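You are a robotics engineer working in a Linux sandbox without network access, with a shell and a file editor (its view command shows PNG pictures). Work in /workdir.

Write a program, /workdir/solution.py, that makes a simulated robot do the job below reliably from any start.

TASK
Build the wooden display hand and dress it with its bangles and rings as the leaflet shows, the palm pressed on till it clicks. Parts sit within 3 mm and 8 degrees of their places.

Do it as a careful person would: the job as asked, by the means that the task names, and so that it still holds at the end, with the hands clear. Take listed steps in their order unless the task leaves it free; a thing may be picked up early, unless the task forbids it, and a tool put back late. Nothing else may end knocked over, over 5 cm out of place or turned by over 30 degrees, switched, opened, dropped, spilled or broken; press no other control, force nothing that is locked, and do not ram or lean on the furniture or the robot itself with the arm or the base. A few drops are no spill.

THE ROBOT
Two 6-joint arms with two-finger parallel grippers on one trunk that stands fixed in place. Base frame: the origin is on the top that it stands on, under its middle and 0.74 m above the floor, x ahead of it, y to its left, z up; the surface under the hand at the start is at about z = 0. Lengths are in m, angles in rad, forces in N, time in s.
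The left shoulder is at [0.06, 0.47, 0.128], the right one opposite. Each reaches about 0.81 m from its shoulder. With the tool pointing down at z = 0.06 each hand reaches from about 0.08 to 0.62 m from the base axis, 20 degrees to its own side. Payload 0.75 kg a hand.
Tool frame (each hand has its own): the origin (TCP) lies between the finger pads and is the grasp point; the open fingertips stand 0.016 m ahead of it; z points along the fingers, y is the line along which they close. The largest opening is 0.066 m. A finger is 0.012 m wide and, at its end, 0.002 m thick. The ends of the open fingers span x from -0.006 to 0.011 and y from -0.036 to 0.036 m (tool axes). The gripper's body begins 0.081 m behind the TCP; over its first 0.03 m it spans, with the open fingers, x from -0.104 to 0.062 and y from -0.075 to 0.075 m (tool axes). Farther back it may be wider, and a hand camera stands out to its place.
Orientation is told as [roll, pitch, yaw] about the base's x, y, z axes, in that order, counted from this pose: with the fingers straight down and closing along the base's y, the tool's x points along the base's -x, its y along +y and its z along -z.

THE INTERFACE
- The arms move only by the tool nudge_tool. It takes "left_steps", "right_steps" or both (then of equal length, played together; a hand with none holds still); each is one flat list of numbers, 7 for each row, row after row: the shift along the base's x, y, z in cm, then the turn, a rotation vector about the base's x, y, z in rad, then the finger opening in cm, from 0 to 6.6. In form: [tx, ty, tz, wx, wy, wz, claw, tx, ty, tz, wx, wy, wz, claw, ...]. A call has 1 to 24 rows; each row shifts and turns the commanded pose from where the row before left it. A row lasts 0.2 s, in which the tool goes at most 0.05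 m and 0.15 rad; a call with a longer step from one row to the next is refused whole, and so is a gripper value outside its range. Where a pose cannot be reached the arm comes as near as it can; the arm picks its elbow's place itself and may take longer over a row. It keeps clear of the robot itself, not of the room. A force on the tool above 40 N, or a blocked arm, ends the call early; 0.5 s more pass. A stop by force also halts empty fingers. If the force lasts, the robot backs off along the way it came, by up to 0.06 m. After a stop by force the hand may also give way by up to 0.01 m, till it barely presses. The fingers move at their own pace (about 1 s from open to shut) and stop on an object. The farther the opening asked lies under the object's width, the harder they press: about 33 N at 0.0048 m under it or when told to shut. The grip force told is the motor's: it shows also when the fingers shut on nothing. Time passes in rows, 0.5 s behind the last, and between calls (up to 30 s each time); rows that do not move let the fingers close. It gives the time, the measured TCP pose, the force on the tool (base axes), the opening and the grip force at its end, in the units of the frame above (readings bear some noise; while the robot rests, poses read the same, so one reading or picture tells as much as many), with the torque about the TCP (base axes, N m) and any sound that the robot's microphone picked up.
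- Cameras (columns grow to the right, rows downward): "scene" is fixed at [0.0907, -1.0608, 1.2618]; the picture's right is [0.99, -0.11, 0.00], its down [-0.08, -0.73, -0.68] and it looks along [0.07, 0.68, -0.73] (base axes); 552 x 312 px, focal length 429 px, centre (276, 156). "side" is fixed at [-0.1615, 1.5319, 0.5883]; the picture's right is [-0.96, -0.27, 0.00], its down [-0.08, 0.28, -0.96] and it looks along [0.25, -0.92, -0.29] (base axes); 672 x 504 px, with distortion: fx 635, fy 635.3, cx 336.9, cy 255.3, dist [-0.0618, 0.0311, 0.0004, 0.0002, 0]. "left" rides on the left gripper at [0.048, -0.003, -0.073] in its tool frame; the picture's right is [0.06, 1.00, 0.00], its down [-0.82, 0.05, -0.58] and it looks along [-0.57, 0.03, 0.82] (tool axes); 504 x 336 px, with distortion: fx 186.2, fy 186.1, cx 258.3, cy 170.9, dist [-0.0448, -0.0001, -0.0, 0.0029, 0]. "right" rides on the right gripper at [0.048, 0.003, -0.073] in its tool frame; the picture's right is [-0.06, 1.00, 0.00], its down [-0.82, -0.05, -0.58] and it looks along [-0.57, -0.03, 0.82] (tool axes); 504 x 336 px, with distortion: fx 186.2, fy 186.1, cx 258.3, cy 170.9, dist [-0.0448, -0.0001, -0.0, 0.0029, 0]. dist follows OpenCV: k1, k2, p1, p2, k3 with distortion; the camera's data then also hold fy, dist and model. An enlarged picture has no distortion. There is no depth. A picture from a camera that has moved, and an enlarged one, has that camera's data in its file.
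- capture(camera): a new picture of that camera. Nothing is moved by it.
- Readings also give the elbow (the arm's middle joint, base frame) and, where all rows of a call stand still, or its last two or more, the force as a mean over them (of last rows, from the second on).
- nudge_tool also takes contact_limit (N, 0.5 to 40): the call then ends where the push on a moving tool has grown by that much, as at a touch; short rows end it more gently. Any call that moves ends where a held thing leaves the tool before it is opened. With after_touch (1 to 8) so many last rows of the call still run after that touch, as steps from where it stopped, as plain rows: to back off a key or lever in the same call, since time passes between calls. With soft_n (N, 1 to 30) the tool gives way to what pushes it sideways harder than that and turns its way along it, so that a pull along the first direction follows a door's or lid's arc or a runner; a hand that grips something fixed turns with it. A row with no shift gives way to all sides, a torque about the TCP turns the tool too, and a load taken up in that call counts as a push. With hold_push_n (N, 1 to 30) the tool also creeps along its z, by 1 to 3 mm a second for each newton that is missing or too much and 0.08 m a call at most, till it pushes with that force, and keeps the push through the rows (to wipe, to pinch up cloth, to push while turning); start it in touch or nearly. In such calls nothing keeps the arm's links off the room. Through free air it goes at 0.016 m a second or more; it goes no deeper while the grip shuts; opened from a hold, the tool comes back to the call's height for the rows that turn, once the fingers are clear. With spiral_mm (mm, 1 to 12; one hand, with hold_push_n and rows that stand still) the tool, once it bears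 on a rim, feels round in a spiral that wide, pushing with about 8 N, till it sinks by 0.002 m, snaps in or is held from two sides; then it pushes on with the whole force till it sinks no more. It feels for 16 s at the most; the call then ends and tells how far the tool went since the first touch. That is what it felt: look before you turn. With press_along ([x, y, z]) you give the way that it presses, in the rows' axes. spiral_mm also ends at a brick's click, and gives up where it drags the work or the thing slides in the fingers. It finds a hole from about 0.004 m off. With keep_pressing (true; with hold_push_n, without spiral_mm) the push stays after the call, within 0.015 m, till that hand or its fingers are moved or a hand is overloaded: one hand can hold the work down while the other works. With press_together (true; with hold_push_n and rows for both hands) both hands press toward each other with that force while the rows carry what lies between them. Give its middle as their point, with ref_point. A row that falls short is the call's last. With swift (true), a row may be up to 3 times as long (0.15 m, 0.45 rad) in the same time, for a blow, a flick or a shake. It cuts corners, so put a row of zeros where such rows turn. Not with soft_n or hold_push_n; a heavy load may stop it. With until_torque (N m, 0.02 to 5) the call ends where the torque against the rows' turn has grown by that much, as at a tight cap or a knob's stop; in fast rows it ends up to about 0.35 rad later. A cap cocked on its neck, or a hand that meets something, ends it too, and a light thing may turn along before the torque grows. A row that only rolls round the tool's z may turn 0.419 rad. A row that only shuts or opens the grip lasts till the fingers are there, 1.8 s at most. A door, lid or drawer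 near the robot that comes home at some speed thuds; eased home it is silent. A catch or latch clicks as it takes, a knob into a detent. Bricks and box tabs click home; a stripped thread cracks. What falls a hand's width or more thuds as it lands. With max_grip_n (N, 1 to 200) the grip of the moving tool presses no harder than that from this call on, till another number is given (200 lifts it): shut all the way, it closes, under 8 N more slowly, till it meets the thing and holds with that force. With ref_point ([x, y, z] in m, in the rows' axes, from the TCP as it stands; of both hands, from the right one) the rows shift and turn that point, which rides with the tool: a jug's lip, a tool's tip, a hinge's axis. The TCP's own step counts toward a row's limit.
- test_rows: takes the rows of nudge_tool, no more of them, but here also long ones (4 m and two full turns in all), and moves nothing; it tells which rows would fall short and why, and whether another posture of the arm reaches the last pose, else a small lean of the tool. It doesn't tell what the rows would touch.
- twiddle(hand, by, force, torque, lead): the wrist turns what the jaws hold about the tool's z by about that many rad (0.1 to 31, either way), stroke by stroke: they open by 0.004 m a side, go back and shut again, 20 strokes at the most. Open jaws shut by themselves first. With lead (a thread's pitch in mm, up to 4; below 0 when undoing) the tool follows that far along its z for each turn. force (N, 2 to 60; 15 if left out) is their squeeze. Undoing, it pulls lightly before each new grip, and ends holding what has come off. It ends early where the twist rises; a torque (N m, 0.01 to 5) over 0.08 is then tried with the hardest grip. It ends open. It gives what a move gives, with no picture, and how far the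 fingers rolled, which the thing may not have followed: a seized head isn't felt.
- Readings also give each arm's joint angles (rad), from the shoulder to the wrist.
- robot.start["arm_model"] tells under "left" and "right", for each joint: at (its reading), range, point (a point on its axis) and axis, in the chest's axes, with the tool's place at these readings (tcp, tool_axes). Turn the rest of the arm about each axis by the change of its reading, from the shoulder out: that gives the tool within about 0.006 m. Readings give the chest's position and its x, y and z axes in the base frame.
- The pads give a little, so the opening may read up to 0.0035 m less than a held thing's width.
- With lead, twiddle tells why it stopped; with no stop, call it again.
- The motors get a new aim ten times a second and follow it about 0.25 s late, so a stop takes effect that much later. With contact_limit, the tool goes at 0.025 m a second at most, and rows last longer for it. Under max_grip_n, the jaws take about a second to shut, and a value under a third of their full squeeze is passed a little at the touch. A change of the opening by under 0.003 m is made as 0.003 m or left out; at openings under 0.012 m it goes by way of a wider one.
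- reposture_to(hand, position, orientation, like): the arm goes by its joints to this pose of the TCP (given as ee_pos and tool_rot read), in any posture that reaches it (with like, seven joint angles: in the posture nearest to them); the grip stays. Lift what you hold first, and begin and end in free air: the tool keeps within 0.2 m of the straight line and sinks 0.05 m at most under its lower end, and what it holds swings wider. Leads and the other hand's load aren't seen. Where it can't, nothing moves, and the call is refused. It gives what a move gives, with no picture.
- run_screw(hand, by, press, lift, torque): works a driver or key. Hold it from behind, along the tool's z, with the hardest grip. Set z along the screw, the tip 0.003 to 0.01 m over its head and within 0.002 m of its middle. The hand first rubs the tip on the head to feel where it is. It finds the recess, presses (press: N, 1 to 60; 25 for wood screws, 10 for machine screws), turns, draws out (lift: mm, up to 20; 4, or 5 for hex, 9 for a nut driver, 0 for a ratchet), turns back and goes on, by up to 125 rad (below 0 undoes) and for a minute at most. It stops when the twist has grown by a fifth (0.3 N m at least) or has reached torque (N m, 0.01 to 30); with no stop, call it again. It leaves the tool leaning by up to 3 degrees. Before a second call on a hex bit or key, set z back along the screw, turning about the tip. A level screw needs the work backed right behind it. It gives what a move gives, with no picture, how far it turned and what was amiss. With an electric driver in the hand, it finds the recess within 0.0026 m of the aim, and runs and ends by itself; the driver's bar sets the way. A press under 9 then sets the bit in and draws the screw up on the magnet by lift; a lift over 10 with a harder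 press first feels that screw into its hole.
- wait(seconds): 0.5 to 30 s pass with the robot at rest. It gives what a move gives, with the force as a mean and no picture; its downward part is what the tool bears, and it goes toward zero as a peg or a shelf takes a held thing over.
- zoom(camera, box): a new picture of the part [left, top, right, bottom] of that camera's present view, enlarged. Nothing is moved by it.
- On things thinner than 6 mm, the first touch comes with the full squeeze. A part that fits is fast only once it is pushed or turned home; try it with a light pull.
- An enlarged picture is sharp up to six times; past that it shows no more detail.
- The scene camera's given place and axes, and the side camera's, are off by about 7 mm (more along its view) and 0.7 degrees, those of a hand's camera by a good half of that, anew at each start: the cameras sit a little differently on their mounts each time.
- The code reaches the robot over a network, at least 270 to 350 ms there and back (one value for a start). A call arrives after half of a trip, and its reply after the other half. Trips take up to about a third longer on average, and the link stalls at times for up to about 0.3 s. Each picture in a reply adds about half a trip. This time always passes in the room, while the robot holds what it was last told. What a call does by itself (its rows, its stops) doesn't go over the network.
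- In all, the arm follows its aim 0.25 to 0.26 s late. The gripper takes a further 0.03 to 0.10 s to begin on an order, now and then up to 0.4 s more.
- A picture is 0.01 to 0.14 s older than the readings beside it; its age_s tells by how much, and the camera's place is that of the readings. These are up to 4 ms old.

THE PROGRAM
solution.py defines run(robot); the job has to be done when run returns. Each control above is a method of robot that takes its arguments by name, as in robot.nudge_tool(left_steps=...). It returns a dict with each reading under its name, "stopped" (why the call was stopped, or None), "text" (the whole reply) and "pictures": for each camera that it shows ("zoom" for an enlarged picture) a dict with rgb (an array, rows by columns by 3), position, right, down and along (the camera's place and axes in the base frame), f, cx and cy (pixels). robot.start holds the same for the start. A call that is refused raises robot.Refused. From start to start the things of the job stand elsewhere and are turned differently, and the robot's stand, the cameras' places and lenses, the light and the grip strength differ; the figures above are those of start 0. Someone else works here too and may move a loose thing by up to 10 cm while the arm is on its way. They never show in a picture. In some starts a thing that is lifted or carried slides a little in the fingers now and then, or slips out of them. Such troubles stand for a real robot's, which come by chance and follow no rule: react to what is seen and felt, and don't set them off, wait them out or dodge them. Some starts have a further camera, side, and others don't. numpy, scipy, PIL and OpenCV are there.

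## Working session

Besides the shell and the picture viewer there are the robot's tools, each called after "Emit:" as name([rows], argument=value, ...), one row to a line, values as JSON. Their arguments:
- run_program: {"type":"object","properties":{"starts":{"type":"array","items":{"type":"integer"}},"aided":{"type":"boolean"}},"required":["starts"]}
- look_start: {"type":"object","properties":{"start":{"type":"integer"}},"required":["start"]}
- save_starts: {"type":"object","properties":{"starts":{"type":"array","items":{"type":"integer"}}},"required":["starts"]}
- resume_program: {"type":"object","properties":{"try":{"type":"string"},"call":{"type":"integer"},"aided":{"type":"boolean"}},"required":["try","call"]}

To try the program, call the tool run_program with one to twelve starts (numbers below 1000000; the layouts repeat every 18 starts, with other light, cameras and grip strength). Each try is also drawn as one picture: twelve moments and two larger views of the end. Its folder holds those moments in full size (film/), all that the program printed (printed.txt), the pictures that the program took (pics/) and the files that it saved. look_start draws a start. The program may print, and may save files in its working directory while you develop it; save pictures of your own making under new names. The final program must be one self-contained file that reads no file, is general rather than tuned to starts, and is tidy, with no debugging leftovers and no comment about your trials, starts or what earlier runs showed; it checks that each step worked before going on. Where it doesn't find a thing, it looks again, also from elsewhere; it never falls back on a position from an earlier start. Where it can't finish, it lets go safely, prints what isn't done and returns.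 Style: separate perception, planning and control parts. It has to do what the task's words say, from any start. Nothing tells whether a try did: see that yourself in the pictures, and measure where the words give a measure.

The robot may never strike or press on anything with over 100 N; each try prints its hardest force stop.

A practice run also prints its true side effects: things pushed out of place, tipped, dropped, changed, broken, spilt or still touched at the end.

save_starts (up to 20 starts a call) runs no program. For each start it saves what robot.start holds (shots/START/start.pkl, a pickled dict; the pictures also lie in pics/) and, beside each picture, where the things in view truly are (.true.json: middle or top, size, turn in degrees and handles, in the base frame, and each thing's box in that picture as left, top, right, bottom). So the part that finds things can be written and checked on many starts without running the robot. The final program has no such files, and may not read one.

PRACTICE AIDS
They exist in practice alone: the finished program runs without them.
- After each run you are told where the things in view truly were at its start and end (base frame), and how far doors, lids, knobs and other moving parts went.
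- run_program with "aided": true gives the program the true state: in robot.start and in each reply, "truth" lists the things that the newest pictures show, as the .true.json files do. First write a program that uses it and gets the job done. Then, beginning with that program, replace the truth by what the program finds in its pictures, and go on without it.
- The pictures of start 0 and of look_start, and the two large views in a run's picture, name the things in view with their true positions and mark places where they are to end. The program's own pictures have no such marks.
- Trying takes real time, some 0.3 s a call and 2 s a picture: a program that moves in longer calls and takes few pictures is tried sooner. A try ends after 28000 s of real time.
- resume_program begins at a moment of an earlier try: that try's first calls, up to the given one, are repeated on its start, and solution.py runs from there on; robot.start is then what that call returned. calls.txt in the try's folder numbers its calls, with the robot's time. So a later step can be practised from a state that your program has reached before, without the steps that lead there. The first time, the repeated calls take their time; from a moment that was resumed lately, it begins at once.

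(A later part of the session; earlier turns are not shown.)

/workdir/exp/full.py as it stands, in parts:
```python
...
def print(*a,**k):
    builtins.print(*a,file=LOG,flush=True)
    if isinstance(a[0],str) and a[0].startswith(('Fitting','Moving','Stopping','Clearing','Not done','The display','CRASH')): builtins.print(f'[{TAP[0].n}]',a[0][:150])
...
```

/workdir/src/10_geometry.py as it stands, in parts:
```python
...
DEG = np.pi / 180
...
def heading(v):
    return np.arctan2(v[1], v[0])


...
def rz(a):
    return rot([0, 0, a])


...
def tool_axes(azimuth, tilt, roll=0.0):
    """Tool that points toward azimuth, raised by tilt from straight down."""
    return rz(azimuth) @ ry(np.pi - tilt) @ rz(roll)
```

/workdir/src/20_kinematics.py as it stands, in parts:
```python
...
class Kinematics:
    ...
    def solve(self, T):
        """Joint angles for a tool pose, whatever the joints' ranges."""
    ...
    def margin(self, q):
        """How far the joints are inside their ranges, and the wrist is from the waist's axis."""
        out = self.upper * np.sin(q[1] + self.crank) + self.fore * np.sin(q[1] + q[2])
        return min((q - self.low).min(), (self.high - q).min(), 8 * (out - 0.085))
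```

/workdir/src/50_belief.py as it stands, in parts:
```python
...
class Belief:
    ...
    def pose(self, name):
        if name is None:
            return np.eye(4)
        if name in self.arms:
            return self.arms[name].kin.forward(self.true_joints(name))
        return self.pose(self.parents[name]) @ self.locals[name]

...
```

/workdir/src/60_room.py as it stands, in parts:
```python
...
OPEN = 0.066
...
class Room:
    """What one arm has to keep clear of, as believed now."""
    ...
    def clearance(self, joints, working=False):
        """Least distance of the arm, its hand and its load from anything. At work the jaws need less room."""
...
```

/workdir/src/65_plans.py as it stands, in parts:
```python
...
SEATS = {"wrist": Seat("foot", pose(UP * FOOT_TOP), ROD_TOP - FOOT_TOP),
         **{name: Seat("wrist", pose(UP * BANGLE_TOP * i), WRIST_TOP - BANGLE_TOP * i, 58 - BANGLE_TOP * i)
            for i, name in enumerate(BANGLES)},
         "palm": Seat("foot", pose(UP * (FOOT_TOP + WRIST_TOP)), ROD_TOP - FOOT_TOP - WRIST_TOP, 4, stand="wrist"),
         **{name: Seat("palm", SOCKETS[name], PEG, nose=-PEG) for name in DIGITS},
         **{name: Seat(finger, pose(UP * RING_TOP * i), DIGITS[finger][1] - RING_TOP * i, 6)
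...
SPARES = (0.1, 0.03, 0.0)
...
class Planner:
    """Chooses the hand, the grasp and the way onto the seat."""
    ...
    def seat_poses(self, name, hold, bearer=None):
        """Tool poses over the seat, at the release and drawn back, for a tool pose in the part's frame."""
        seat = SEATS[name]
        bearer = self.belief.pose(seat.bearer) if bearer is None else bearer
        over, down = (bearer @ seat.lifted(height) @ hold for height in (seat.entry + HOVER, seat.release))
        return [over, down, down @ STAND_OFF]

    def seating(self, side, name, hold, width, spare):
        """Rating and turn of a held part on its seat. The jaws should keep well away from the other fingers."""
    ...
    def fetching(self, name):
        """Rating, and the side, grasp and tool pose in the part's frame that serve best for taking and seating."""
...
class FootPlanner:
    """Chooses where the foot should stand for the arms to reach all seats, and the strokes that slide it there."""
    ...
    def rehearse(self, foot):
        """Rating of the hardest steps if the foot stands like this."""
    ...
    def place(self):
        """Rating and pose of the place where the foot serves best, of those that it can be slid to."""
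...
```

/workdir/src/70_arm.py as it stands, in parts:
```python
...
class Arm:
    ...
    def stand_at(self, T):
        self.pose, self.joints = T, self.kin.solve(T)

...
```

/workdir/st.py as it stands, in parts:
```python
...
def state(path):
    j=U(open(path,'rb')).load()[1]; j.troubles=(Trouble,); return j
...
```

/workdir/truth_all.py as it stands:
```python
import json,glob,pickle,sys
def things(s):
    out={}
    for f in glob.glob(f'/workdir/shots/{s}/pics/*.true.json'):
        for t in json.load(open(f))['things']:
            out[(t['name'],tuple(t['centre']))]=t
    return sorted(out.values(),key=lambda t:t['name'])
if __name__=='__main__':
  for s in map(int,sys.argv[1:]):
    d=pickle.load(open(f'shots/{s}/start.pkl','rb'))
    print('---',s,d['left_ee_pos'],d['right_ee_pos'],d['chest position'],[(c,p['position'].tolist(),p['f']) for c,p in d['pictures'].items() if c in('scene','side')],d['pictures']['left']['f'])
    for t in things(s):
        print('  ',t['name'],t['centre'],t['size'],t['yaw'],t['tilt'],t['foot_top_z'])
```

```bash
cd /workdir && cat src/60_room.py src/20_kinematics.py src/70_arm.py
```

```text
# ======================================================================================
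# Planning: free space, paths and viewpoints
# ======================================================================================

OPEN = 0.066
BODY_BALLS = np.array([*[(x, y, -88, 17) for x in (-9, 7) for y in range(-63, 64, 21)],
                       (30, 0, -89, 12), (47, 0, -85, 16), (-12, 0, -120, 34), (-8, 0, -155, 34), (-58, 0, -122, 22),
                       *[(x, y, z, 22) for x, z in ((-80, -121), (-99, -112)) for y in (-10, 10)]]) * MM
MAST_BALLS = np.vstack([np.linspace((0, 0, 0.06, 0.032), (-0.17, 0, 0.55, 0.032), 18), (-0.12, 0, 0.63, 0.08)])
JAW_BACKS = (0.7, 5, 10, 16, 24, 34, 46, 60, 76)
NIMBLE = np.r_[np.repeat(np.interp(JAW_BACKS, (10, 76), (4, 1.5)), 8), np.ones(len(BODY_BALLS))]


def hand_balls(opening):
    """Balls (x, y, z, radius) that fill the jaws and the gripper's body, in the tool's frame."""
    balls = []
    for back in JAW_BACKS:
        low, high, inner, thick = jaw_section(min(back, 65))
        for x in np.linspace(low + thick / 4, high - thick / 4, 4):
            balls += [(x, side * (opening / MM / 2 + inner + thick / 2), JAW_TIP - back, thick / 2) for side in (1, -1)]
    return np.vstack([np.array(balls) * MM, BODY_BALLS])


def moved_balls(T, balls):
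    return np.c_[apply(T, balls[:, :3]), balls[:, 3]]


def arm_balls(points):
    """Balls along the upper arm, then along the forearm."""
    return np.vstack([np.c_[np.linspace(points[1], points[2], 8), np.full(8, 0.048)],
                      np.c_[np.linspace(points[2], points[3], 9)[1:], np.full(8, 0.036)]])


def ball_gaps(a, b):
    return (cdist(a[:, :3], b[:, :3]) - b[:, 3]).min(1, initial=1.0) - a[:, 3]


def other_side(side):
    return "left" if side == "right" else "right"


class Room:
    """What one arm has to keep clear of, as believed now."""

    def __init__(self, belief, side, opening=None, ignore=(), alone=False, reserved=()):
        self.kin = belief.arms[side].kin
        self.hand = hand_balls(belief.arms[side].opening if opening is None else opening)
        self.load = np.zeros((0, 4))
        placed = [(np.eye(4), solid) for solid in self.furniture(belief)]
        for name in belief.things():
            if name in ignore:
                continue
            if belief.root(name) == side:
                skin = apply(belief.between(side, name), KIT[name].skin)
                self.load = np.vstack([self.load, np.c_[skin, np.zeros(len(skin))]])
            else:
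                T = levelled(belief.pose(name)) if name in SCENERY else belief.pose(name)
                placed += [(T, solid) for solid in KIT[name].solids]
        views = np.array([inverse(T @ solid.local) for T, solid in placed])
        self.turns, self.shifts = views[:, :3, :3].reshape(-1, 3).T, views[:, :3, 3]
        self.sizes = np.array([solid.sizes for _, solid in placed])
        lowest = (apply(belief.pose(side), np.vstack([self.hand, self.load])[:, :3]))[:, 2].min()
        self.floor = np.clip(lowest - 0.03, 0, belief.unknown_height())
        mate, self.mate = belief.arms[other_side(side)], np.zeros((0, 4))
        for joints in [] if alone else [belief.true_joints(mate.side), *reserved]:
            T, points, _ = mate.kin.chain(joints)
            self.mate = np.vstack([self.mate, moved_balls(T, hand_balls(mate.opening))[::3], arm_balls(points)])
        self.mate[:, 3] += np.minimum(0.6 * self.mate[:, 3], 0.012)
        self.balls = np.vstack([MAST_BALLS, self.mate])

    @staticmethod
    def furniture(belief):
        """The robot's own stands and the screen behind the table; until found, wherever the leaflet may be."""
        solids = [drum(48, 0, 75)]
        for arm in belief.arms.values():
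            x, y, _ = arm.kin.shoulder / MM
            solids += [drum(110, 0, 22, at=pose((x, y, 0))), drum(72, 0, 95, at=pose((x, y, 0))),
                       Solid(75, 60, 0, 70, at=pose((x - 130, y, 0)))]
        if "leaflet" in belief:
            back = max(belief.pose("leaflet")[0, 3] / MM + 105, 660)
            return solids + [Solid(50, 900, 0, 480, at=pose((back + 50, 0, 0)))]
        return solids + [Solid(50, 900, 0, 480, at=pose((710, 0, 0))), Solid(100, 450, 0, 270, at=pose((610, 250, 0)))]

    def distances(self, points):
        p = np.abs((points @ self.turns).reshape(len(points), -1, 3) + self.shifts) - self.sizes[:, :3]
        flat = np.hypot(*np.maximum(p[..., :2], 0).T).T + np.minimum(p[..., :2].max(2), 0) - self.sizes[:, 3]
        flat = np.maximum(flat, -flat - self.sizes[:, 4])
        return (np.hypot(np.maximum(flat, 0), np.maximum(p[..., 2], 0))
                + np.minimum(np.maximum(flat, p[..., 2]), 0)).min(1)

    def gaps(self, balls, floor=0.0):
        solids = np.minimum(self.distances(balls[:, :3]), balls[:, 2] - floor) - balls[:, 3]
        return np.minimum(solids, ball_gaps(balls, self.balls))

    def clearance(self, joints, working=False):
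        """Least distance of the arm, its hand and its load from anything. At work the jaws need less room."""
        T, points, _ = self.kin.chain(joints)
        hand, links = moved_balls(T, self.hand if working else np.vstack([self.hand, self.load])), arm_balls(points)
        gaps = self.gaps(np.vstack([hand, links[4:]]), self.floor)
        if working:
            gaps[:len(hand)] = (gaps[:len(hand)] + 1.5 * MM) * NIMBLE
        out = (points[3] - points[0]) @ rz(joints[0])[:, 0]
        return min(gaps.min(), ball_gaps(hand, links[:-3]).min() + 0.005, out - 0.05)

    def apart(self, joints):
        """Least distance from the other arm."""
        T, points, _ = self.kin.chain(joints)
        return ball_gaps(np.vstack([moved_balls(T, self.hand), arm_balls(points)]), self.mate).min()

    def passes(self, a, b, room):
        n = int(np.abs((b - a) * (0.6, 0.6, 0.45, 0.2, 0.25, 0.12)).sum() / 0.02) + 2
        order = sorted(range(1, n), key=lambda i: -(i & -i))
        return all(self.clearance(a + (b - a) * i / n) >= room for i in order)

    def path(self, start, goal):
        """Joint waypoints from start to goal, or None."""
        room = min(0.028, self.clearance(start) - 0.002, self.clearance(goal) - 0.002)
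        if self.passes(start, goal, room):
            return [start, goal]
        chance = np.random.default_rng(0)
        trees = [[[start]], [[goal]]]
        for attempt in range(400):
            own, far = trees[attempt % 2], trees[1 - attempt % 2]
            if attempt < 8:
                branch = own[0]
                via = self.kin.solve(shifted(self.kin.forward(branch[-1]), UP * 0.05 * (1 + attempt // 2)))
            else:
                branch = own[chance.integers(len(own))]
                via = branch[-1] + (far[0][0] - branch[-1]) * chance.uniform(0, 0.7, 6) + chance.normal(0, 0.25, 6)
            via = np.clip(via, self.kin.low, self.kin.high)
            if self.clearance(via) < 0.03 or not self.passes(branch[-1], via, room if len(branch) == 1 else 0.025):
                continue
            own.append(branch + [via])
            for end in sorted(far, key=lambda b: np.abs(b[-1] - via).max() + len(b))[:3]:
                if self.passes(via, end[-1], room if len(end) == 1 else 0.025):
                    route = own[-1] + end[::-1]
                    return route[::-1] if attempt % 2 else route
        return None

    def sees(self, eye, target, short=0.035):
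        """Whether the line of sight is free until shortly before the target."""
        line = np.linspace(eye, target + unit(eye - target) * short, 24)
        return self.gaps(np.c_[line, np.full(24, 0.003)]).min() > 0

    def viewpoint(self, start, mount, target, cost, distances=(0.17, 0.22, 0.28, 0.36), short=0.035, aside=17 * DEG):
        """Joints from which the hand's camera sees a target; cost rates the direction toward the camera."""
        options = []
        base = heading(target - self.kin.shoulder)
        for azimuth in base + np.arange(-180, 180, 15) * DEG:
            for slant in np.arange(5, 86, 10) * DEG:
                sight = tool_axes(azimuth, slant)
                rating = cost(-sight[:, 2])
                if not np.isfinite(rating):
                    continue
                for roll in (0, np.pi / 2, -np.pi / 2, 0.9 * np.pi, -0.9 * np.pi):
                    R = sight @ rz(roll) @ ry(aside)
                    for distance in distances:
                        eye = target - sight[:, 2] * distance
                        joints = self.kin.solve(pose(eye - R @ mount[:3, 3], R))
                        if self.kin.margin(joints) > 0.08:
                            options.append((rating + 4 * distance + 0.2 * np.abs(joints - start).max(), joints, eye))
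        for _, joints, eye in sorted(options, key=lambda option: option[0]):
            if self.clearance(joints) > 0.03 and self.apart(joints) > 0.042 and self.sees(eye, target, short):
                return joints
        return None


# ======================================================================================
# Kinematics
# ======================================================================================


class Kinematics:
    """One arm: waist, shoulder, elbow, forearm roll, wrist bend, tool roll."""

    def __init__(self, model, chest):
        used = [0, 1, 3, 4, 5, 6]
        points = np.array(model["point"])[used]
        mirror = np.sign(model["axis"][0][2])
        self.shoulder = points[1] + chest
        upper = points[2] - points[1]
        at = np.array(model["at"])[used] * (mirror, 1, 1, mirror, 1, mirror)
        self.upper = norm(upper)
        self.fore = norm(points[4] - points[2])
        self.hand = norm(np.array(model["tcp"]) - points[4])
        self.crank = np.arctan2(upper @ rz(at[0])[:, 0], upper[2]) - at[1]
        self.low, self.high = np.array(model["range"])[used].T + np.array([[0.06], [-0.06]])
        self.low[2] = self.crank + 0.25
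        self.low[4] = 0.2

    def chain(self, q):
        """Tool pose, a point on each joint's axis, and the axes."""
        waist = rz(q[0])
        elbow = self.shoulder + waist @ ry(q[1] + self.crank)[:, 2] * self.upper
        forearm = waist @ ry(q[1] + q[2]) @ rz(q[3])
        wrist = elbow + forearm[:, 2] * self.fore
        tool = forearm @ ry(q[4]) @ rz(q[5])
        points = np.array([self.shoulder, self.shoulder, elbow, wrist, wrist, wrist])
        axes = np.array([UP, waist[:, 1], waist[:, 1], forearm[:, 2], forearm[:, 1], tool[:, 2]])
        return pose(wrist + tool[:, 2] * self.hand, tool), points, axes

    def forward(self, q):
        return self.chain(q)[0]

    def jacobian(self, q):
        T, points, axes = self.chain(q)
        return np.hstack([np.cross(axes, T[:3, 3] - points), axes]).T

    def burden(self, q, pull=(0, 0, 0)):
        """About the torque on each joint from the arm's weight and from the force that the hand pulls with."""
        T, points, axes = self.chain(q)
        forces = ((8 * UP, points[1:3].mean(0), 2), (7.5 * UP, points[2:4].mean(0), 4),
                  (6.5 * UP, points[3] + T[:3, 2] * 0.075, 6), (pull, T[:3, 3], 6))
        return sum((np.cross(force, at - points) * axes).sum(1) * (np.arange(6) < n) for force, at, n in forces)

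    def solve(self, T):
        """Joint angles for a tool pose, whatever the joints' ranges."""
        reach = T[:3, 3] - T[:3, 2] * self.hand - self.shoulder
        a, b, d = self.upper, self.fore, norm(reach)
        bend = np.arccos(np.clip((d * d - a * a - b * b) / (2 * a * b), -1, 1))
        lean = np.arctan2(norm(reach[:2]), reach[2]) - np.arctan2(b * np.sin(bend), a + b * np.cos(bend))
        waist = heading(reach)
        W = (rz(waist) @ ry(lean + bend)).T @ T[:3, :3]
        return np.array([waist, lean - self.crank, bend + self.crank, np.arctan2(W[1, 2], W[0, 2]),
                         np.arccos(np.clip(W[2, 2], -1, 1)), np.arctan2(W[2, 1], -W[2, 0])])

    def margin(self, q):
        """How far the joints are inside their ranges, and the wrist is from the waist's axis."""
        out = self.upper * np.sin(q[1] + self.crank) + self.fore * np.sin(q[1] + q[2])
        return min((q - self.low).min(), (self.high - q).min(), 8 * (out - 0.085))


# ======================================================================================
# Control: one arm
# ======================================================================================

MOST_DRAG = 28.0


class Trouble(Exception):
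    """A step did not work."""


def rows_for(step):
    return int(max(norm(step[:3]) / 0.049, norm(step[3:]) / 0.148)) + 1


class Friction:
    """How far each joint's aim has to lead it, for its sag and its friction. A Kalman filter learns it."""

    LOCAL = 0.004

    def __init__(self, kin):
        self.kin, self.pull = kin, np.zeros(3)
        self.values = np.r_[-9, -4, -2.5, -5, -8, 0, 2.3, 7, 8, 1, 2.5, 2.5, 0, 1.9, 0.3, 20, 1, 0, np.zeros(12)] * 1e-3
        self.cov = np.diag(np.r_[0, 1, 1, 5, 5, 0, 1, 3, 3, 1, 1.5, 1.5, 0, 0.6, 0.8, 8, 2, 0,
                                 np.full(6, 1), np.full(6, 4)] * 1e-3) ** 2

    def terms(self, joints, ways):
        """Sag, friction, friction under load, an error of the aim itself, and what holds near this posture alone."""
        burden, J = self.kin.burden(joints, self.pull), self.kin.jacobian(joints)
        J[3:] = self.kin.forward(joints)[:3, :3].T @ J[3:]
        return np.hstack([np.diag(burden), np.diag(ways), np.diag(ways * np.abs(burden)),
                          np.linalg.solve(J.T @ J + 1e-4 * np.eye(6), J.T), np.eye(6)])

    def doubt_aim(self, deviations):
        self.cov[18:24, 18:24] += np.diag(deviations) ** 2

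    def lead(self, joints, ways):
        return self.terms(joints, ways) @ self.values

    def learn(self, joints, ways, lead, travel):
        """The joints that have just moved show the lead which their way needs."""
        self.doubt_aim(spread(0.15, 0.03))
        self.cov[-6:, -6:] += np.eye(6) * self.LOCAL ** 2 * min(travel / 0.5 + 0.01, 1)
        for terms, seen in zip(self.terms(joints, ways)[ways != 0], lead[ways != 0]):
            gap = seen - terms @ self.values
            gain = self.cov @ terms / (terms @ self.cov @ terms + 0.0025 ** 2 + 0.1 * gap ** 2)
            self.values = self.values + gain * gap
            self.cov = self.cov - np.outer(gain, terms @ self.cov)


class Arm:
    """Turns the joints' waypoints into rows and keeps the readings."""

    def __init__(self, robot, side, fellows):
        self.robot, self.side, self.fellows = robot, side, fellows
        self.kin = Kinematics(robot.start["arm_model"][side], np.array(robot.start["chest position"]))
        self.friction = Friction(self.kin)
        self.read(robot.start)
        self.claw, self.clicks = min(self.opening, OPEN), 0
        self.aim = self.kin.forward(self.joints - (0, 0.010, 0.008, 0, 0, 0))

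    def stand_at(self, T):
        self.pose, self.joints = T, self.kin.solve(T)

    def read(self, reply):
        turn = Rotation.from_euler("xyz", reply[self.side + "_tool_rot"]).as_matrix()
        self.stand_at(pose(reply[self.side + "_ee_pos"], turn @ ry(np.pi)))
        self.force = np.array(reply[self.side + "_contact_force"])
        self.opening = reply[self.side + "_opening"]

    def send(self, aims, **options):
        """One call. Returns why it was stopped, if it was. A call that falls short leaves the aim in doubt."""
        rows = []
        for before, aim in zip([self.aim, *aims], aims):
            step = step_between(before, aim)
            n = rows_for(step)
            rows += [*(step[:3] * 100 / n), *(step[3:] / n), self.claw * 100] * n
        reply = self.robot.nudge_tool(**{self.side + "_steps": [round(float(x), 5) for x in rows]}, **options)
        self.aim = aims[-1]
        for arm in self.fellows.values():
            arm.read(reply)
        if reply["stopped"] or "out of reach" in reply["text"]:
            self.aim = self.kin.forward(self.joints + self.friction.lead(self.joints, np.zeros(6)))
            self.friction.doubt_aim(spread(7, 1.5))
        self.clicks += any(sound in str(reply.get("heard")) for sound in ("snap", "click"))
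        return reply["stopped"]

    def grip(self, opening, **options):
        self.claw = float(np.clip(opening, 0, OPEN))
        self.send([self.aim], **options)

    def holds(self):
        return self.claw == 0 and self.opening > 1.2 * MM

    def lead(self):
        return self.kin.solve(self.aim) - self.joints

    def bear(self, pull):
        """Stay in place and pull with about this force."""
        still = np.zeros(6)
        before = self.friction.lead(self.joints, still)
        self.friction.pull = pull
        ways = np.sign(self.friction.lead(self.joints, still) - before) / 2
        self.send([self.kin.forward(self.joints + self.friction.lead(self.joints, ways))] * 2)

    def follow(self, waypoints, rest=1, free=True):
        """One row for each waypoint. A joint that keeps its way keeps at least the lead that it has."""
        start, lead = self.joints, self.lead()
        push = lead - self.friction.lead(start, np.zeros(6))
        aims, last = [], start
        for joints in waypoints:
            ways = np.sign(joints - last) * (np.abs(joints - last) > 0.0012)
            sag = self.friction.lead(joints, np.zeros(6))
            needed = self.friction.lead(joints, np.ones(6)) - sag
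            kept = ways * push * (np.abs(joints - start) < 0.03)
            push = np.where(ways != 0, ways * np.maximum(needed, kept), push)
            last = np.where(ways != 0, joints, last)
            aim, before = self.kin.forward(last + sag + push), aims[-1] if aims else self.aim
            step = step_between(before, aim)
            n = rows_for(step)
            aims += [stepped(before, step * (i + 1) / n) for i in range(n)]
        aims += aims[-1:] * rest
        for part in np.array_split(aims, -(-len(aims) // 24)):
            if stopped := self.send(part):
                raise Trouble(f"the {self.side} arm was {stopped}")
        if free:
            moved = self.joints - (waypoints[-7] if len(waypoints) > 7 else start)
            ways = np.sign(moved) * (np.abs(moved) > 0.005) * (moved * push > 0)
            self.friction.learn(self.joints, ways, self.lead(), np.abs(self.joints - start).max())

    def travel(self, route):
        """Along a route of joint waypoints, easing in and out."""
        fine = np.vstack([np.linspace(a, b, 25)[1:] for a, b in zip(route, route[1:])])
        fine = np.vstack([route[0], fine])
        poses = [self.kin.forward(joints) for joints in fine]
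        steps = np.array([step_between(a, b) for a, b in zip(poses, poses[1:])])
        rows = np.max([norm(steps[:, :3]) / 0.042, norm(steps[:, 3:]) / 0.135,
                       np.abs(np.diff(fine, axis=0)).max(1) / 0.2], 0)
        clock = np.r_[0, np.cumsum(rows)]
        n = int(clock[-1]) + 3
        pace = np.minimum(np.minimum(np.arange(n) + 1, np.arange(n)[::-1] + 0.6) / 2.5, 1)
        marks = np.cumsum(pace) / pace.sum() * clock[-1]
        self.follow(np.array([np.interp(marks, clock, column) for column in fine.T]).T)


class Hands:
    """Moves the hands to true poses, as the belief has them."""

    def __init__(self, arms, belief):
        self.arms, self.belief = arms, belief

    def reading(self, side, joints):
        return joints - self.belief.joint_error(side, joints)

    def go(self, side, joints):
        """By a free path."""
        arm = self.arms[side]
        route = Room(self.belief, side, max(arm.opening, arm.claw)).path(self.belief.true_joints(side), joints)
        if route is None:
            raise Trouble(f"the {side} arm has no free path")
        arm.travel([self.reading(side, q) for q in route])

    def park(self, side):
        kin = self.arms[side].kin
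        y = np.sign(kin.shoulder[1])
        self.go(side, kin.solve(pose(kin.shoulder + (0.22, -0.02 * y, 0.15), tool_axes(-0.1 * y, 0))))

    def reach(self, side, poses):
        """Go to the first of some tool poses, with the other arm out of the way of all of them."""
        joints = [self.arms[side].kin.solve(T) for T in poses]
        way = np.linspace(self.belief.true_joints(side), joints[0], 12)
        room = Room(self.belief, side)
        if any(room.apart(q) < 0.04 for q in (*joints, *way[2:])):
            self.park(other_side(side))
        self.go(side, joints[0])

    def withdraw(self, side):
        """Back an empty hand out of where it is and raise it over the things on the table."""
        kin, room = self.arms[side].kin, Room(self.belief, side)
        here = self.belief.pose(side)
        if room.clearance(kin.solve(here)) < 0.012:
            ways = (here @ STAND_OFF, shifted(here, UP * 0.05))
            self.line(side, max(ways, key=lambda T: room.clearance(kin.solve(T))), 0.008, free=False)
        here, height = self.belief.pose(side), max(0.2, self.belief.unknown_height() + 0.08)
        if here[2, 3] < height - 0.02:
            raised = kin.solve(shifted(here, UP * (height - here[2, 3])))
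            if kin.margin(raised) > 0 and room.clearance(raised) > 0.025:
                self.go(side, raised)
            else:
                self.park(side)

    def line(self, side, goal, pace=0.012, **options):
        """Straight to a pose, by rows of at most this length."""
        arm, start = self.arms[side], self.belief.pose(side)
        step = step_between(start, goal)
        n = int(max(norm(step[:3]) / pace, norm(step[3:]) / (6 * pace))) + 1
        route = [self.reading(side, arm.kin.solve(stepped(start, step * (i + 1) / n))) for i in range(n)]
        arm.follow(route, **options)

    def shift(self, side, shift, pace=0.012, **options):
        self.line(side, shifted(self.belief.pose(side), shift), pace, **options)

    def drag(self, side, goal, lift, force):
        """Straight to a pose against a rubbing load. Returns the force that this seems to need."""
        way = unit((goal - self.belief.pose(side))[:3, 3] * (1, 1, 0))
        self.arms[side].bear(UP * lift + way * force)
        self.line(side, goal, 0.008, rest=0, free=False)
        lag = (goal - self.belief.pose(side))[:3, 3] @ way
        return np.clip(force + min(300 * lag, MOST_DRAG - norm(self.arms[side].force)), 0, 12)

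    def levers(self, side, point):
        """How the joints shift and turn a point that rides on the hand."""
        J = self.arms[side].kin.jacobian(self.belief.true_joints(side))
        J[:3] += np.cross(J[3:].T, self.belief.pose(side)[:3, :3] @ point).T
        return J

    def settle(self, side, goal, point, axis=UP, across=0.5 * MM, along=1.8 * MM, tries=8):
        """Work a point that rides on the hand to its place; the light joints do the fine work."""
        arm = self.arms[side]
        weights = np.eye(6) / (1.3 * DEG)
        weights[:3, :3] = (np.eye(3) - np.outer(axis, axis)) / across + np.outer(axis, axis) / along
        for attempt in range(tries + 1):
            error = weights @ step_between(self.belief.pose(side) @ pose(point), goal @ pose(point))
            if max(norm(error[:3]), norm(error[3:])) < 1 + 0.1 * attempt:
                return True
            if attempt == tries:
                return False
            J = weights @ self.levers(side, point)
            reluctance = np.diag(np.square([120, 150, 120, 30, 30, 30])) / max(1, error @ error / 9)
            change = np.linalg.solve(J.T @ J + reluctance, J.T @ error)
            arm.follow([arm.joints + np.clip(0.85 * change, -0.08, 0.08)])

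    def dip(self, side, goal, point, axis, gap, depth):
        """Enter a hole with the shoulder joint alone, so that no other joint jerks the point aside."""
        way = self.levers(side, point)[:3, 1]
        rate = -way @ axis
        self.settle(side, shifted(goal, -way * gap / rate), point, unit(way))
        gap = (apply(self.belief.pose(side), point) - apply(goal, point)) @ axis
        arm = self.arms[side]
        arm.follow(np.linspace(arm.joints, arm.joints + np.eye(6)[1] * (gap + depth) / rate, 5)[1:], free=False)

    def wiggle(self, side, axes):
        """Circle the aim about the third axis, so that a chamfer slides off the rim that it bears on."""
        arm = self.arms[side]
        circles = [axes @ rz(1.05 * i)[:, 0] * radius for i, radius in enumerate(np.linspace(2, 4.8, 15) * MM)]
        arm.send([shifted(arm.aim, shift) for shift in (*circles, 0, 0)])
```

View /workdir/runs/069_start555/film.png

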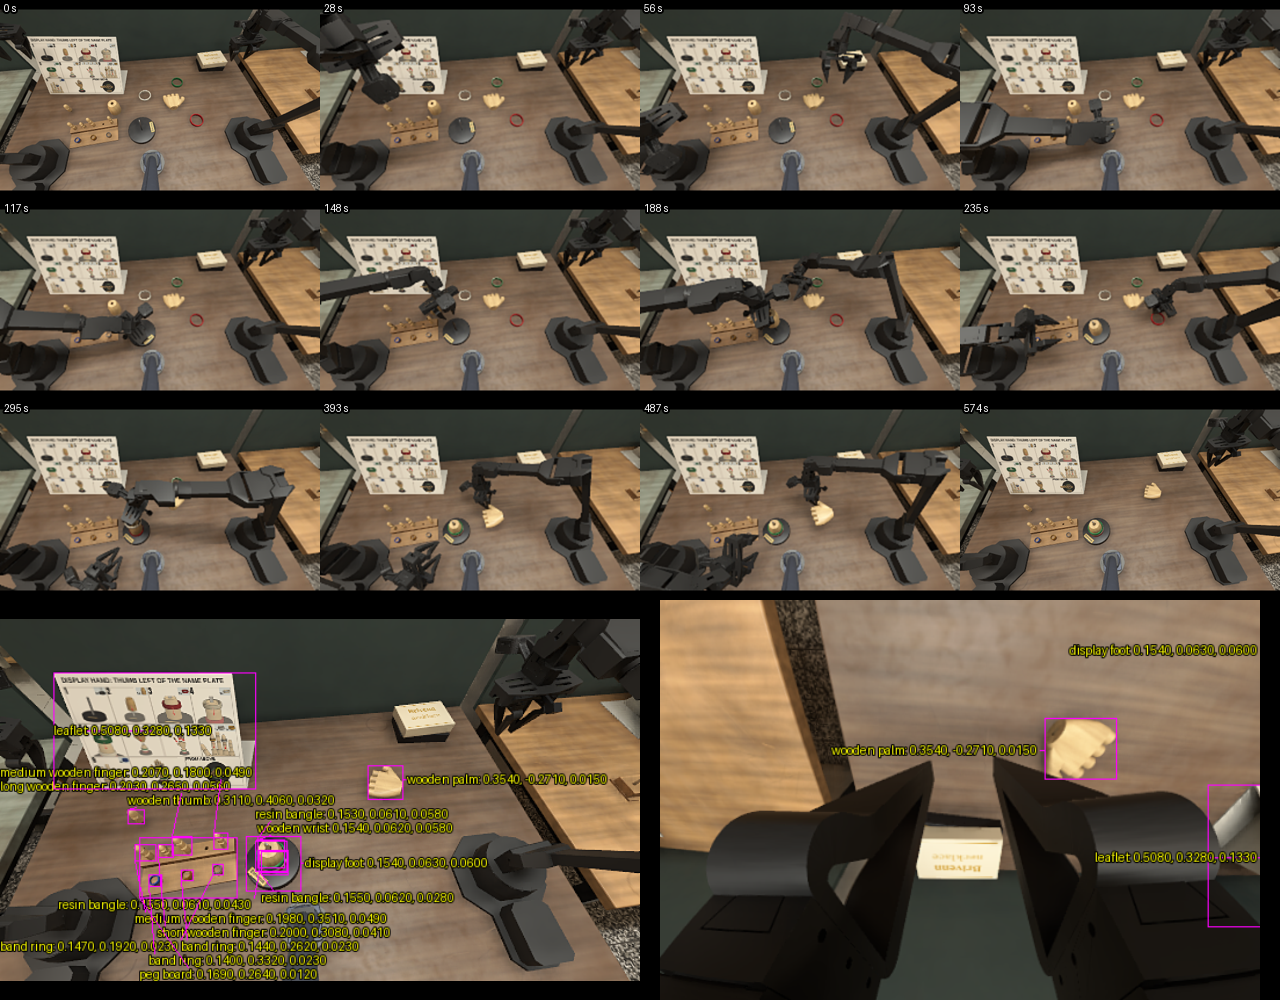

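```bash
cd /workdir && cat st.py; cut -c1-150 runs/069_start555/calls.txt | sed -n '1,5p'; wc -l runs/069_start555/calls.txt; ls -d runs/*_start{15,33,123,159,177,213,231,411,501,519,555} 2>/dev/null; cat exp/rig.py; cat exp/full.py
```

```text
"""load a saved job state offline with the present src"""
from dev import *
import dev,pickle
class U(pickle.Unpickler):
    def persistent_load(s,k): return None if k=='robot' else getattr(dev,k)
def state(path):
    j=U(open(path,'rb')).load()[1]; j.troubles=(Trouble,); return j
np.set_printoptions(precision=2,suppress=True,linewidth=160)
1 1.4 s nudge_tool
2 3.6 s nudge_tool
3 5.0 s nudge_tool
4 7.1 s nudge_tool
5 7.5 s capture
358 runs/069_start555/calls.txt
runs/002_start15
runs/016_start15
runs/019_start15
runs/024_start123
runs/031_start159
runs/045_start411
runs/052_start501
runs/057_start519
runs/058_start519
runs/059_start519
runs/069_start555
def wrap(a): return (a+np.pi)%(2*np.pi)-np.pi
import pickle, time, sys
np.set_printoptions(precision=1,suppress=True,linewidth=170)
_src=open('/workdir/dev.py').read()
exec(_src[_src.index('def truth_scene'):_src.index('def fit_group')])
def fmt(T): 
    d=pose_twist(T); return f"{(d[:3]/MM).round(1)} {(d[3:]/DEG).round(1)}"
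class Tap:
    """dev wrapper: counts calls, keeps truth, prints unusual reply lines"""
    def __init__(s,robot): s.r=robot; s.start=robot.start; s.Refused=robot.Refused; s.n=0; s.truth=robot.start.get('truth'); s.t=0
    def __getattr__(s,k):
        def f(**a):
            s.n+=1; r=getattr(s.r,k)(**a)
            if r.get('truth'): s.truth=r['truth']
            s.t=r.get('time',s.t)
            if k not in('zoom','capture'):
                x=[l for l in r['text'].split('\n') if not l.startswith(('time','left_','right_','chest','head pan','left joints','right joints'))]
                if x or r['stopped'] or r.get('heard'): print(f'  [{s.n}] REPLY',r['stopped'],x)
            return r
        return f
_absorb=Belief.absorb; _fitinit=Fit.__init__; _pic=Eyes.picture; TAP=[None]; SHOTS=[]
def _p(self,side,*a,**k):
    flush(); p=_pic(self,side,*a,**k); p.n=TAP[0].n; SHOTS.append((p,[])); return p
def _f(self,picture,shape,*a,**k):
    _fitinit(self,picture,shape,*a,**k); self.used=False
    if SHOTS and SHOTS[-1][0] is picture: SHOTS[-1][1].append(self)
def _a(self,name,fit):
    fit.used=True; _absorb(self,name,fit)
_confirm=Eyes.accept
def _c(self,name,f,least):
    r=_confirm(self,name,f,least); picture=f.picture
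    if f.share>0.05: print(f"    [{picture.n}] {picture.camera[0]} {name}: {'ok' if r else 'NO'} sup {f.support:.2f} sh {f.share:.2f} sur {f.surprise:.1f} d {(f.twist[:3]/MM).round(1)} -> {fmt(self.belief.locals[name])}")
    return r
_track=Eyes.track
def _t(self,picture,name):
    c=self.belief.cov.copy(); f=_track(self,picture,name)
    if not np.allclose(c,self.belief.cov,atol=1e-12): print(f'    [{picture.n}] MOVED {name}')
    return f
def flush():
    while SHOTS:
        p,fits=SHOTS.pop(); im=p.rgb.copy()
        for f in fits:
            if len(f.outline) and (f.used or len(fits)<8):
                for x,w in zip(f.outline.at(f.placed)[1],np.resize(getattr(f,'weights',[0]),len(f.outline))):
                    if p.holds(x): im[int(x[1]+.5),int(x[0]+.5)]=((0,255,255) if w>0.4 else (0,0,255)) if f.used else (255,0,255)
        cv2.imwrite(f'v{p.n:04d}.png',im[...,::-1])
Eyes.picture=_p; Fit.__init__=_f; Belief.absorb=_a; Eyes.accept=_c; Eyes.track=_t
def all_truth(robot):
    import glob; sys.path.insert(0,'/workdir'); from truth_all import things
    have=[int(d.split('/')[-1]) for d in glob.glob('/workdir/shots/*')]; T=list(robot.start['truth'])
    same=lambda t,u:u['name']==t['name'] and norm(np.array(u['centre'])-t['centre'])<0.006
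    lay=max(range(18),key=lambda s:sum(any(same(t,u) for u in T) for t in things(s)))
    for s in have:
        if s%18==lay:
            for t in things(s):
                if not any(same(t,u) for u in T): T.append(t)
    return T
def rig(robot):
    robot=TAP[0]=Tap(robot); arms={}
    for s in('left','right'): arms[s]=Arm(robot,s,arms)
    B=Belief(arms); return robot,arms,B,Eyes(robot,arms,B),Hands(arms,B)
def seed(B,truth):
    S=truth_scene(truth); flat=spread((3,3,0.1),(0.05,0.05,2))
    get=lambda n:[T for a,T,m in S if m==n]
    for k,n in (('foot','display foot'),('wrist','wooden wrist'),('palm','wooden palm'),('thumb','wooden thumb')): B.put(k,None,get(n)[0],flat)
    B.loosen('palm',spread(0.7,0.7))
    for k,T in zip(BANGLES,get('resin bangle')): B.put(k,None,T,flat)
    B.put('board',None,get('long wooden finger')[0]@pose((0,-.0335,-.022)),flat)
    for k,i in (('index',0),('little',1),('middle',2),('third',4)): B.put(k,'board',pose(np.array(BOARD_HOLES[i])*MM),spread((.4,.4,.2),(1,1,0)))
    for (k,_,_),p in zip(RINGS,BOARD_POSTS): B.put(k,'board',pose(np.array(p)*MM),spread((.5,.5,.2),.2))
    for t in truth:
        if t['name']=='leaflet': B.put('leaflet',None,pose((*t['centre'][:2],0),rz(t['yaw']*DEG)),flat)
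def tr(name):
    return [(t['centre'],t['yaw'],t['tilt']) for t in TAP[0].truth if name in t['name']]

_send=Arm.send; MOVES=[]
def _s(self,aims,**o):
    r=_send(self,aims,**o); lead=self.kin.solve(self.aim)-self.joints
    MOVES.append(dict(n=TAP[0].n,side=self.side,aim=self.aim,q=self.joints,F=self.force,leads=np.array([self.friction.lead(self.joints,k*np.ones(6)) for k in(-1,1)])))
    who=[f.name for f in __import__('traceback').extract_stack()[-6:-1] if f.name not in('follow','send','run','<module>')]
    print(f"  [{TAP[0].n}] {TAP[0].t:.0f}s {self.side[0]} {'.'.join(who[-3:])} rows {len(aims)} F {self.force} lead {(lead*1e3).round().astype(int)} op {self.opening*1e3:.1f}")
    return r
Arm.send=_s
if 'Work' in globals():
    _sight=Work.sight
    def _si(self,side,name,*a,**k):
        o0=seat_offset(self.belief,name); r=_sight(self,side,name,*a,**k); o=seat_offset(self.belief,name)
        print(f'  OFFSET {name} before {(o0[0]/MM).round(1)} now {(o[0]/MM).round(1)} tilt {o[1]/DEG:.1f} entry {SEATS[name].entry/MM:.0f}'); return r
    Work.sight=_si

class _P(pickle.Pickler):
    def persistent_id(s,o):
        if isinstance(o,Tap): return 'robot'
        if isinstance(o,type) and globals().get(o.__name__) is o and o.__module__==Tap.__module__: return o.__name__
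class _U(pickle.Unpickler):
    def persistent_load(s,k): return TAP[0] if k=='robot' else globals()[k]
def save(obj):
    flush(); _P(open(f'state{TAP[0].n}.pkl','wb')).dump((TAP[0].n,obj)); print('STATE',TAP[0].n)
def restore(robot,path):
    TAP[0]=Tap(robot); TAP[0].n,obj=_U(open(path,'rb')).load(); return TAP[0],obj

_bg=Finder.best_guess
def _b(self,picture,name,parent,guesses,*a):
    t=time.process_time(); n=len(SHOTS[-1][1]); r=_bg(self,picture,name,parent,guesses,*a); f=r[0]
    if SHOTS[-1][0] is picture: SHOTS[-1][1][n:]=[f]
    if parent!='board': print(f"    [{picture.n}] GUESS {name} x{len(guesses)} sup {f.support:.2f} sh {f.share:.2f} sur {f.surprise:.1f} score {f.score:.0f} at {fmt(self.belief.pose(picture.camera)@f.placed)} {time.process_time()-t:.1f}s")
    return r
Finder.best_guess=_b
TN={'foot':'display foot','board':'peg board','palm':'wooden palm','wrist':'wooden wrist','thumb':'wooden thumb','index':'medium','third':'medium','middle':'long','little':'short','leaflet':'leaflet','case':'case'}
def compare(B,truth):
    out=[]
    for n in B.things():
        c=[t for t in truth if TN.get(n,n.split()[-1]) in t['name']]
        if c:
            t=min(c,key=lambda t:norm(B.middle(n)-t['centre'])); e=norm((B.middle(n)-t['centre'])[:2]) if n!='leaflet' else norm((B.pose(n)[:3,3]-t['centre'])[:2])
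            y=wrap(heading(B.pose(n)[:3,0])-t['yaw']*DEG)/DEG if n in('foot','board','palm','leaflet') else 0
            out.append(f"{n[:4]} {e*1e3:.0f}"+(f"/{y:.0f}" if y else ''))
    return ' '.join(out)
import builtins, traceback
_mount=Job.mount; _slide=Work.slide; _survey=Scout.survey; _run=run; SAID=[]
def _m(self,name):
    print('=====',name); save(self); _mount(self,name); o=seat_offset(self.belief,name)
    print('DONE',name,o[0]/MM,round(o[1]/DEG,1),'TRUE',TAP[0].truth and tr(TN.get(name,name.split()[-1])))
def _sl(self,side,grasp,a,b):
    f=lambda T:f"{(T[:2,3]*1e3).round()} {heading(T[:3,0])/DEG:.0f}"
    print('SLIDE',side,f(a),'->',f(b),'tilt %.0f z %.0f'%(angle_between(grasp.pose[:3,2],-UP)/DEG,grasp.pose[2,3]*1e3)); _slide(self,side,grasp,a,b); print('SLID',f(self.belief.pose('foot')))
def _su(self):
    _survey(self); print('SURVEYED',TAP[0].n,[f"{n} {(self.belief.middle(n)[:2]*1e3).round()} {heading(self.belief.pose(n)[:3,0])/DEG:.0f}" for n in self.belief.things() if not self.belief.parents[n]],sorted(round(float(v),2) for v in self.finder.redness.values()),[int(self.belief.locals[n][0,3]*1e3) for n in (*FINGERS,'gold ring','silver ring','blue ring')])
Job.mount=_m; Work.slide=_sl; Scout.survey=_su
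Job.__getstate__=lambda s:{k:v for k,v in vars(s).items() if k!='troubles'}
LOG=open('log.txt','w')
def print(*a,**k):
    builtins.print(*a,file=LOG,flush=True)
    if isinstance(a[0],str) and a[0].startswith(('Fitting','Moving','Stopping','Clearing','Not done','The display','CRASH')): builtins.print(f'[{TAP[0].n}]',a[0][:150])
def run(robot):
    TAP[0]=Tap(robot)
    try: _run(TAP[0])
    except Exception as e: print(traceback.format_exc()); print('CRASH '+repr(e))
    finally: flush(); pickle.dump(MOVES,open('moves.pkl','wb'))
```

```bash
cd /workdir && ls runs/024_start123/*.pkl; cat > t50.py <<'E'
from st import *
import glob,sys
fs=sorted(glob.glob('runs/024_start123/state*.pkl'),key=lambda f:int(f.split('state')[1][:-4]))
j=state(fs[0]); B=j.belief; P=Planner(B)
for s in j.arms:
    k=j.arms[s].kin; y=np.sign(k.shoulder[1]); j.arms[s].stand_at(pose(k.shoulder+(0.22,-0.02*y,0.15),tool_axes(-0.1*y,0))); j.arms[s].opening=OPEN; B.errors[s]=np.zeros(18)
f=lambda T:f"{(T[:2,3]*1000).round().astype(int)} {heading(T[:3,0])/DEG:.0f}"
from truth_all import things
t=[t for t in things(15) if t['name']=='display foot'][0]; print(t['centre'],t['yaw'])
print('in 123:',f(B.pose('foot')))
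B.locals['foot']=pose((*t['centre'][:2],0),rz(t['yaw']*DEG))
fp=FootPlanner(B)
_r=FootPlanner.rehearse
def r(self,foot):
    x=_r(self,foot); print('  rehearse',f(foot),round(x,2)); return x
FootPlanner.rehearse=r
rt,goal=fp.place(); print('plan',rt,f(goal))
F=pose((.154,.063,0),rz(-136*DEG)); fp.rehearse(F)
B.locals['foot']=F
for n,seat in SEATS.items():
    r,c=P.fetching(n)
    if c:
        side,g,hold=c; kin=j.arms[side].kin
        sp=[s for s in SPARES if P.seating(side,n,g.pose,g.width,s)[1] is not None][0]
        turn=P.seating(side,n,g.pose,g.width,sp)[1]; poses=P.seat_poses(n,turn@g.pose); room=Room(B,side,g.width+.004,[n],True)
        print(n,side,round(r,2),sp,[round(kin.margin(kin.solve(T)),3) for T in poses],[round(room.clearance(kin.solve(T),True)*1e3) for T in poses])
        if n=='palm': print([kin.solve(T) for T in poses],kin.low,kin.high)
    else: print(n,None)
    B.locals[n],B.parents[n]=seat.pose,seat.bearer
E
python3 t50.py
```

```text
runs/024_start123/moves.pkl
runs/024_start123/state134.pkl
runs/024_start123/state171.pkl
runs/024_start123/state205.pkl
runs/024_start123/state255.pkl
runs/024_start123/state308.pkl
runs/024_start123/state341.pkl
runs/024_start123/state387.pkl
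runs/024_start123/state423.pkl
runs/024_start123/state468.pkl
runs/024_start123/state519.pkl
runs/024_start123/state560.pkl
runs/024_start123/state600.pkl
runs/024_start123/state87.pkl
[0.156, 0.036, 0.06] 7.0
in 123: [204  27] 167
  rehearse [156  36] 7 -0.58
  rehearse [200   0] -158 2.22
  rehearse [240  40] 67 -0.27
  rehearse [240  40] -173 3.05
  rehearse [200   0] 172 2.34
  rehearse [240  40] 157 2.82
  rehearse [160  40] -158 2.84
  rehearse [200   0] 67 1.97
plan 2.3749325966317816 [240  40] -173
  rehearse [154  63] -136 2.63
wrist left 2.91 0.1 [np.float64(0.918), np.float64(0.602), np.float64(0.76)] [76, 30, 83]
red bangle right 2.62 0.1 [np.float64(0.716), np.float64(0.685), np.float64(0.768)] [76, 1, 76]
white bangle right 2.67 0.1 [np.float64(0.716), np.float64(0.685), np.float64(0.768)] [76, 1, 76]
green bangle right 2.72 0.1 [np.float64(0.716), np.float64(0.685), np.float64(0.768)] [76, 1, 76]
palm right 1.46 0.1 [np.float64(0.244), np.float64(0.191), np.float64(0.16)] [56, 55, 52]
[array([ 0.98,  0.92,  0.78,  1.5 ,  1.63, -1.29]), array([ 0.98,  0.97,  0.85,  1.49,  1.62, -1.41]), array([ 0.88,  1.  ,  0.78,  1.47,  1.72, -1.37])] [-2.99 -1.76  0.45 -2.99  0.2  -2.99] [2.99 1.16 3.05 2.99 2.14 2.99]
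thumb left 2.75 0.1 [np.float64(0.705), np.float64(0.563), np.float64(0.735)] [84, 60, 83]
index left 2.79 0.1 [np.float64(0.899), np.float64(0.755), np.float64(0.919)] [80, 83, 79]
middle left 1.83 0.1 [np.float64(0.304), np.float64(0.463), np.float64(0.256)] [49, 40, 47]
third left 0.84 0.1 [np.float64(0.283), np.float64(0.415), np.float64(0.224)] [26, 26, 37]
little left 1.7 0.1 [np.float64(0.325), np.float64(0.484), np.float64(0.276)] [50, 28, 48]
gold ring left 2.73 0.1 [np.float64(0.463), np.float64(0.753), np.float64(0.578)] [55, 28, 51]
silver ring left 1.23 0.1 [np.float64(0.481), np.float64(0.775), np.float64(0.604)] [56, 9, 28]
blue ring left 1.92 0.1 [np.float64(0.361), np.float64(0.649), np.float64(0.466)] [51, 21, 35]
```

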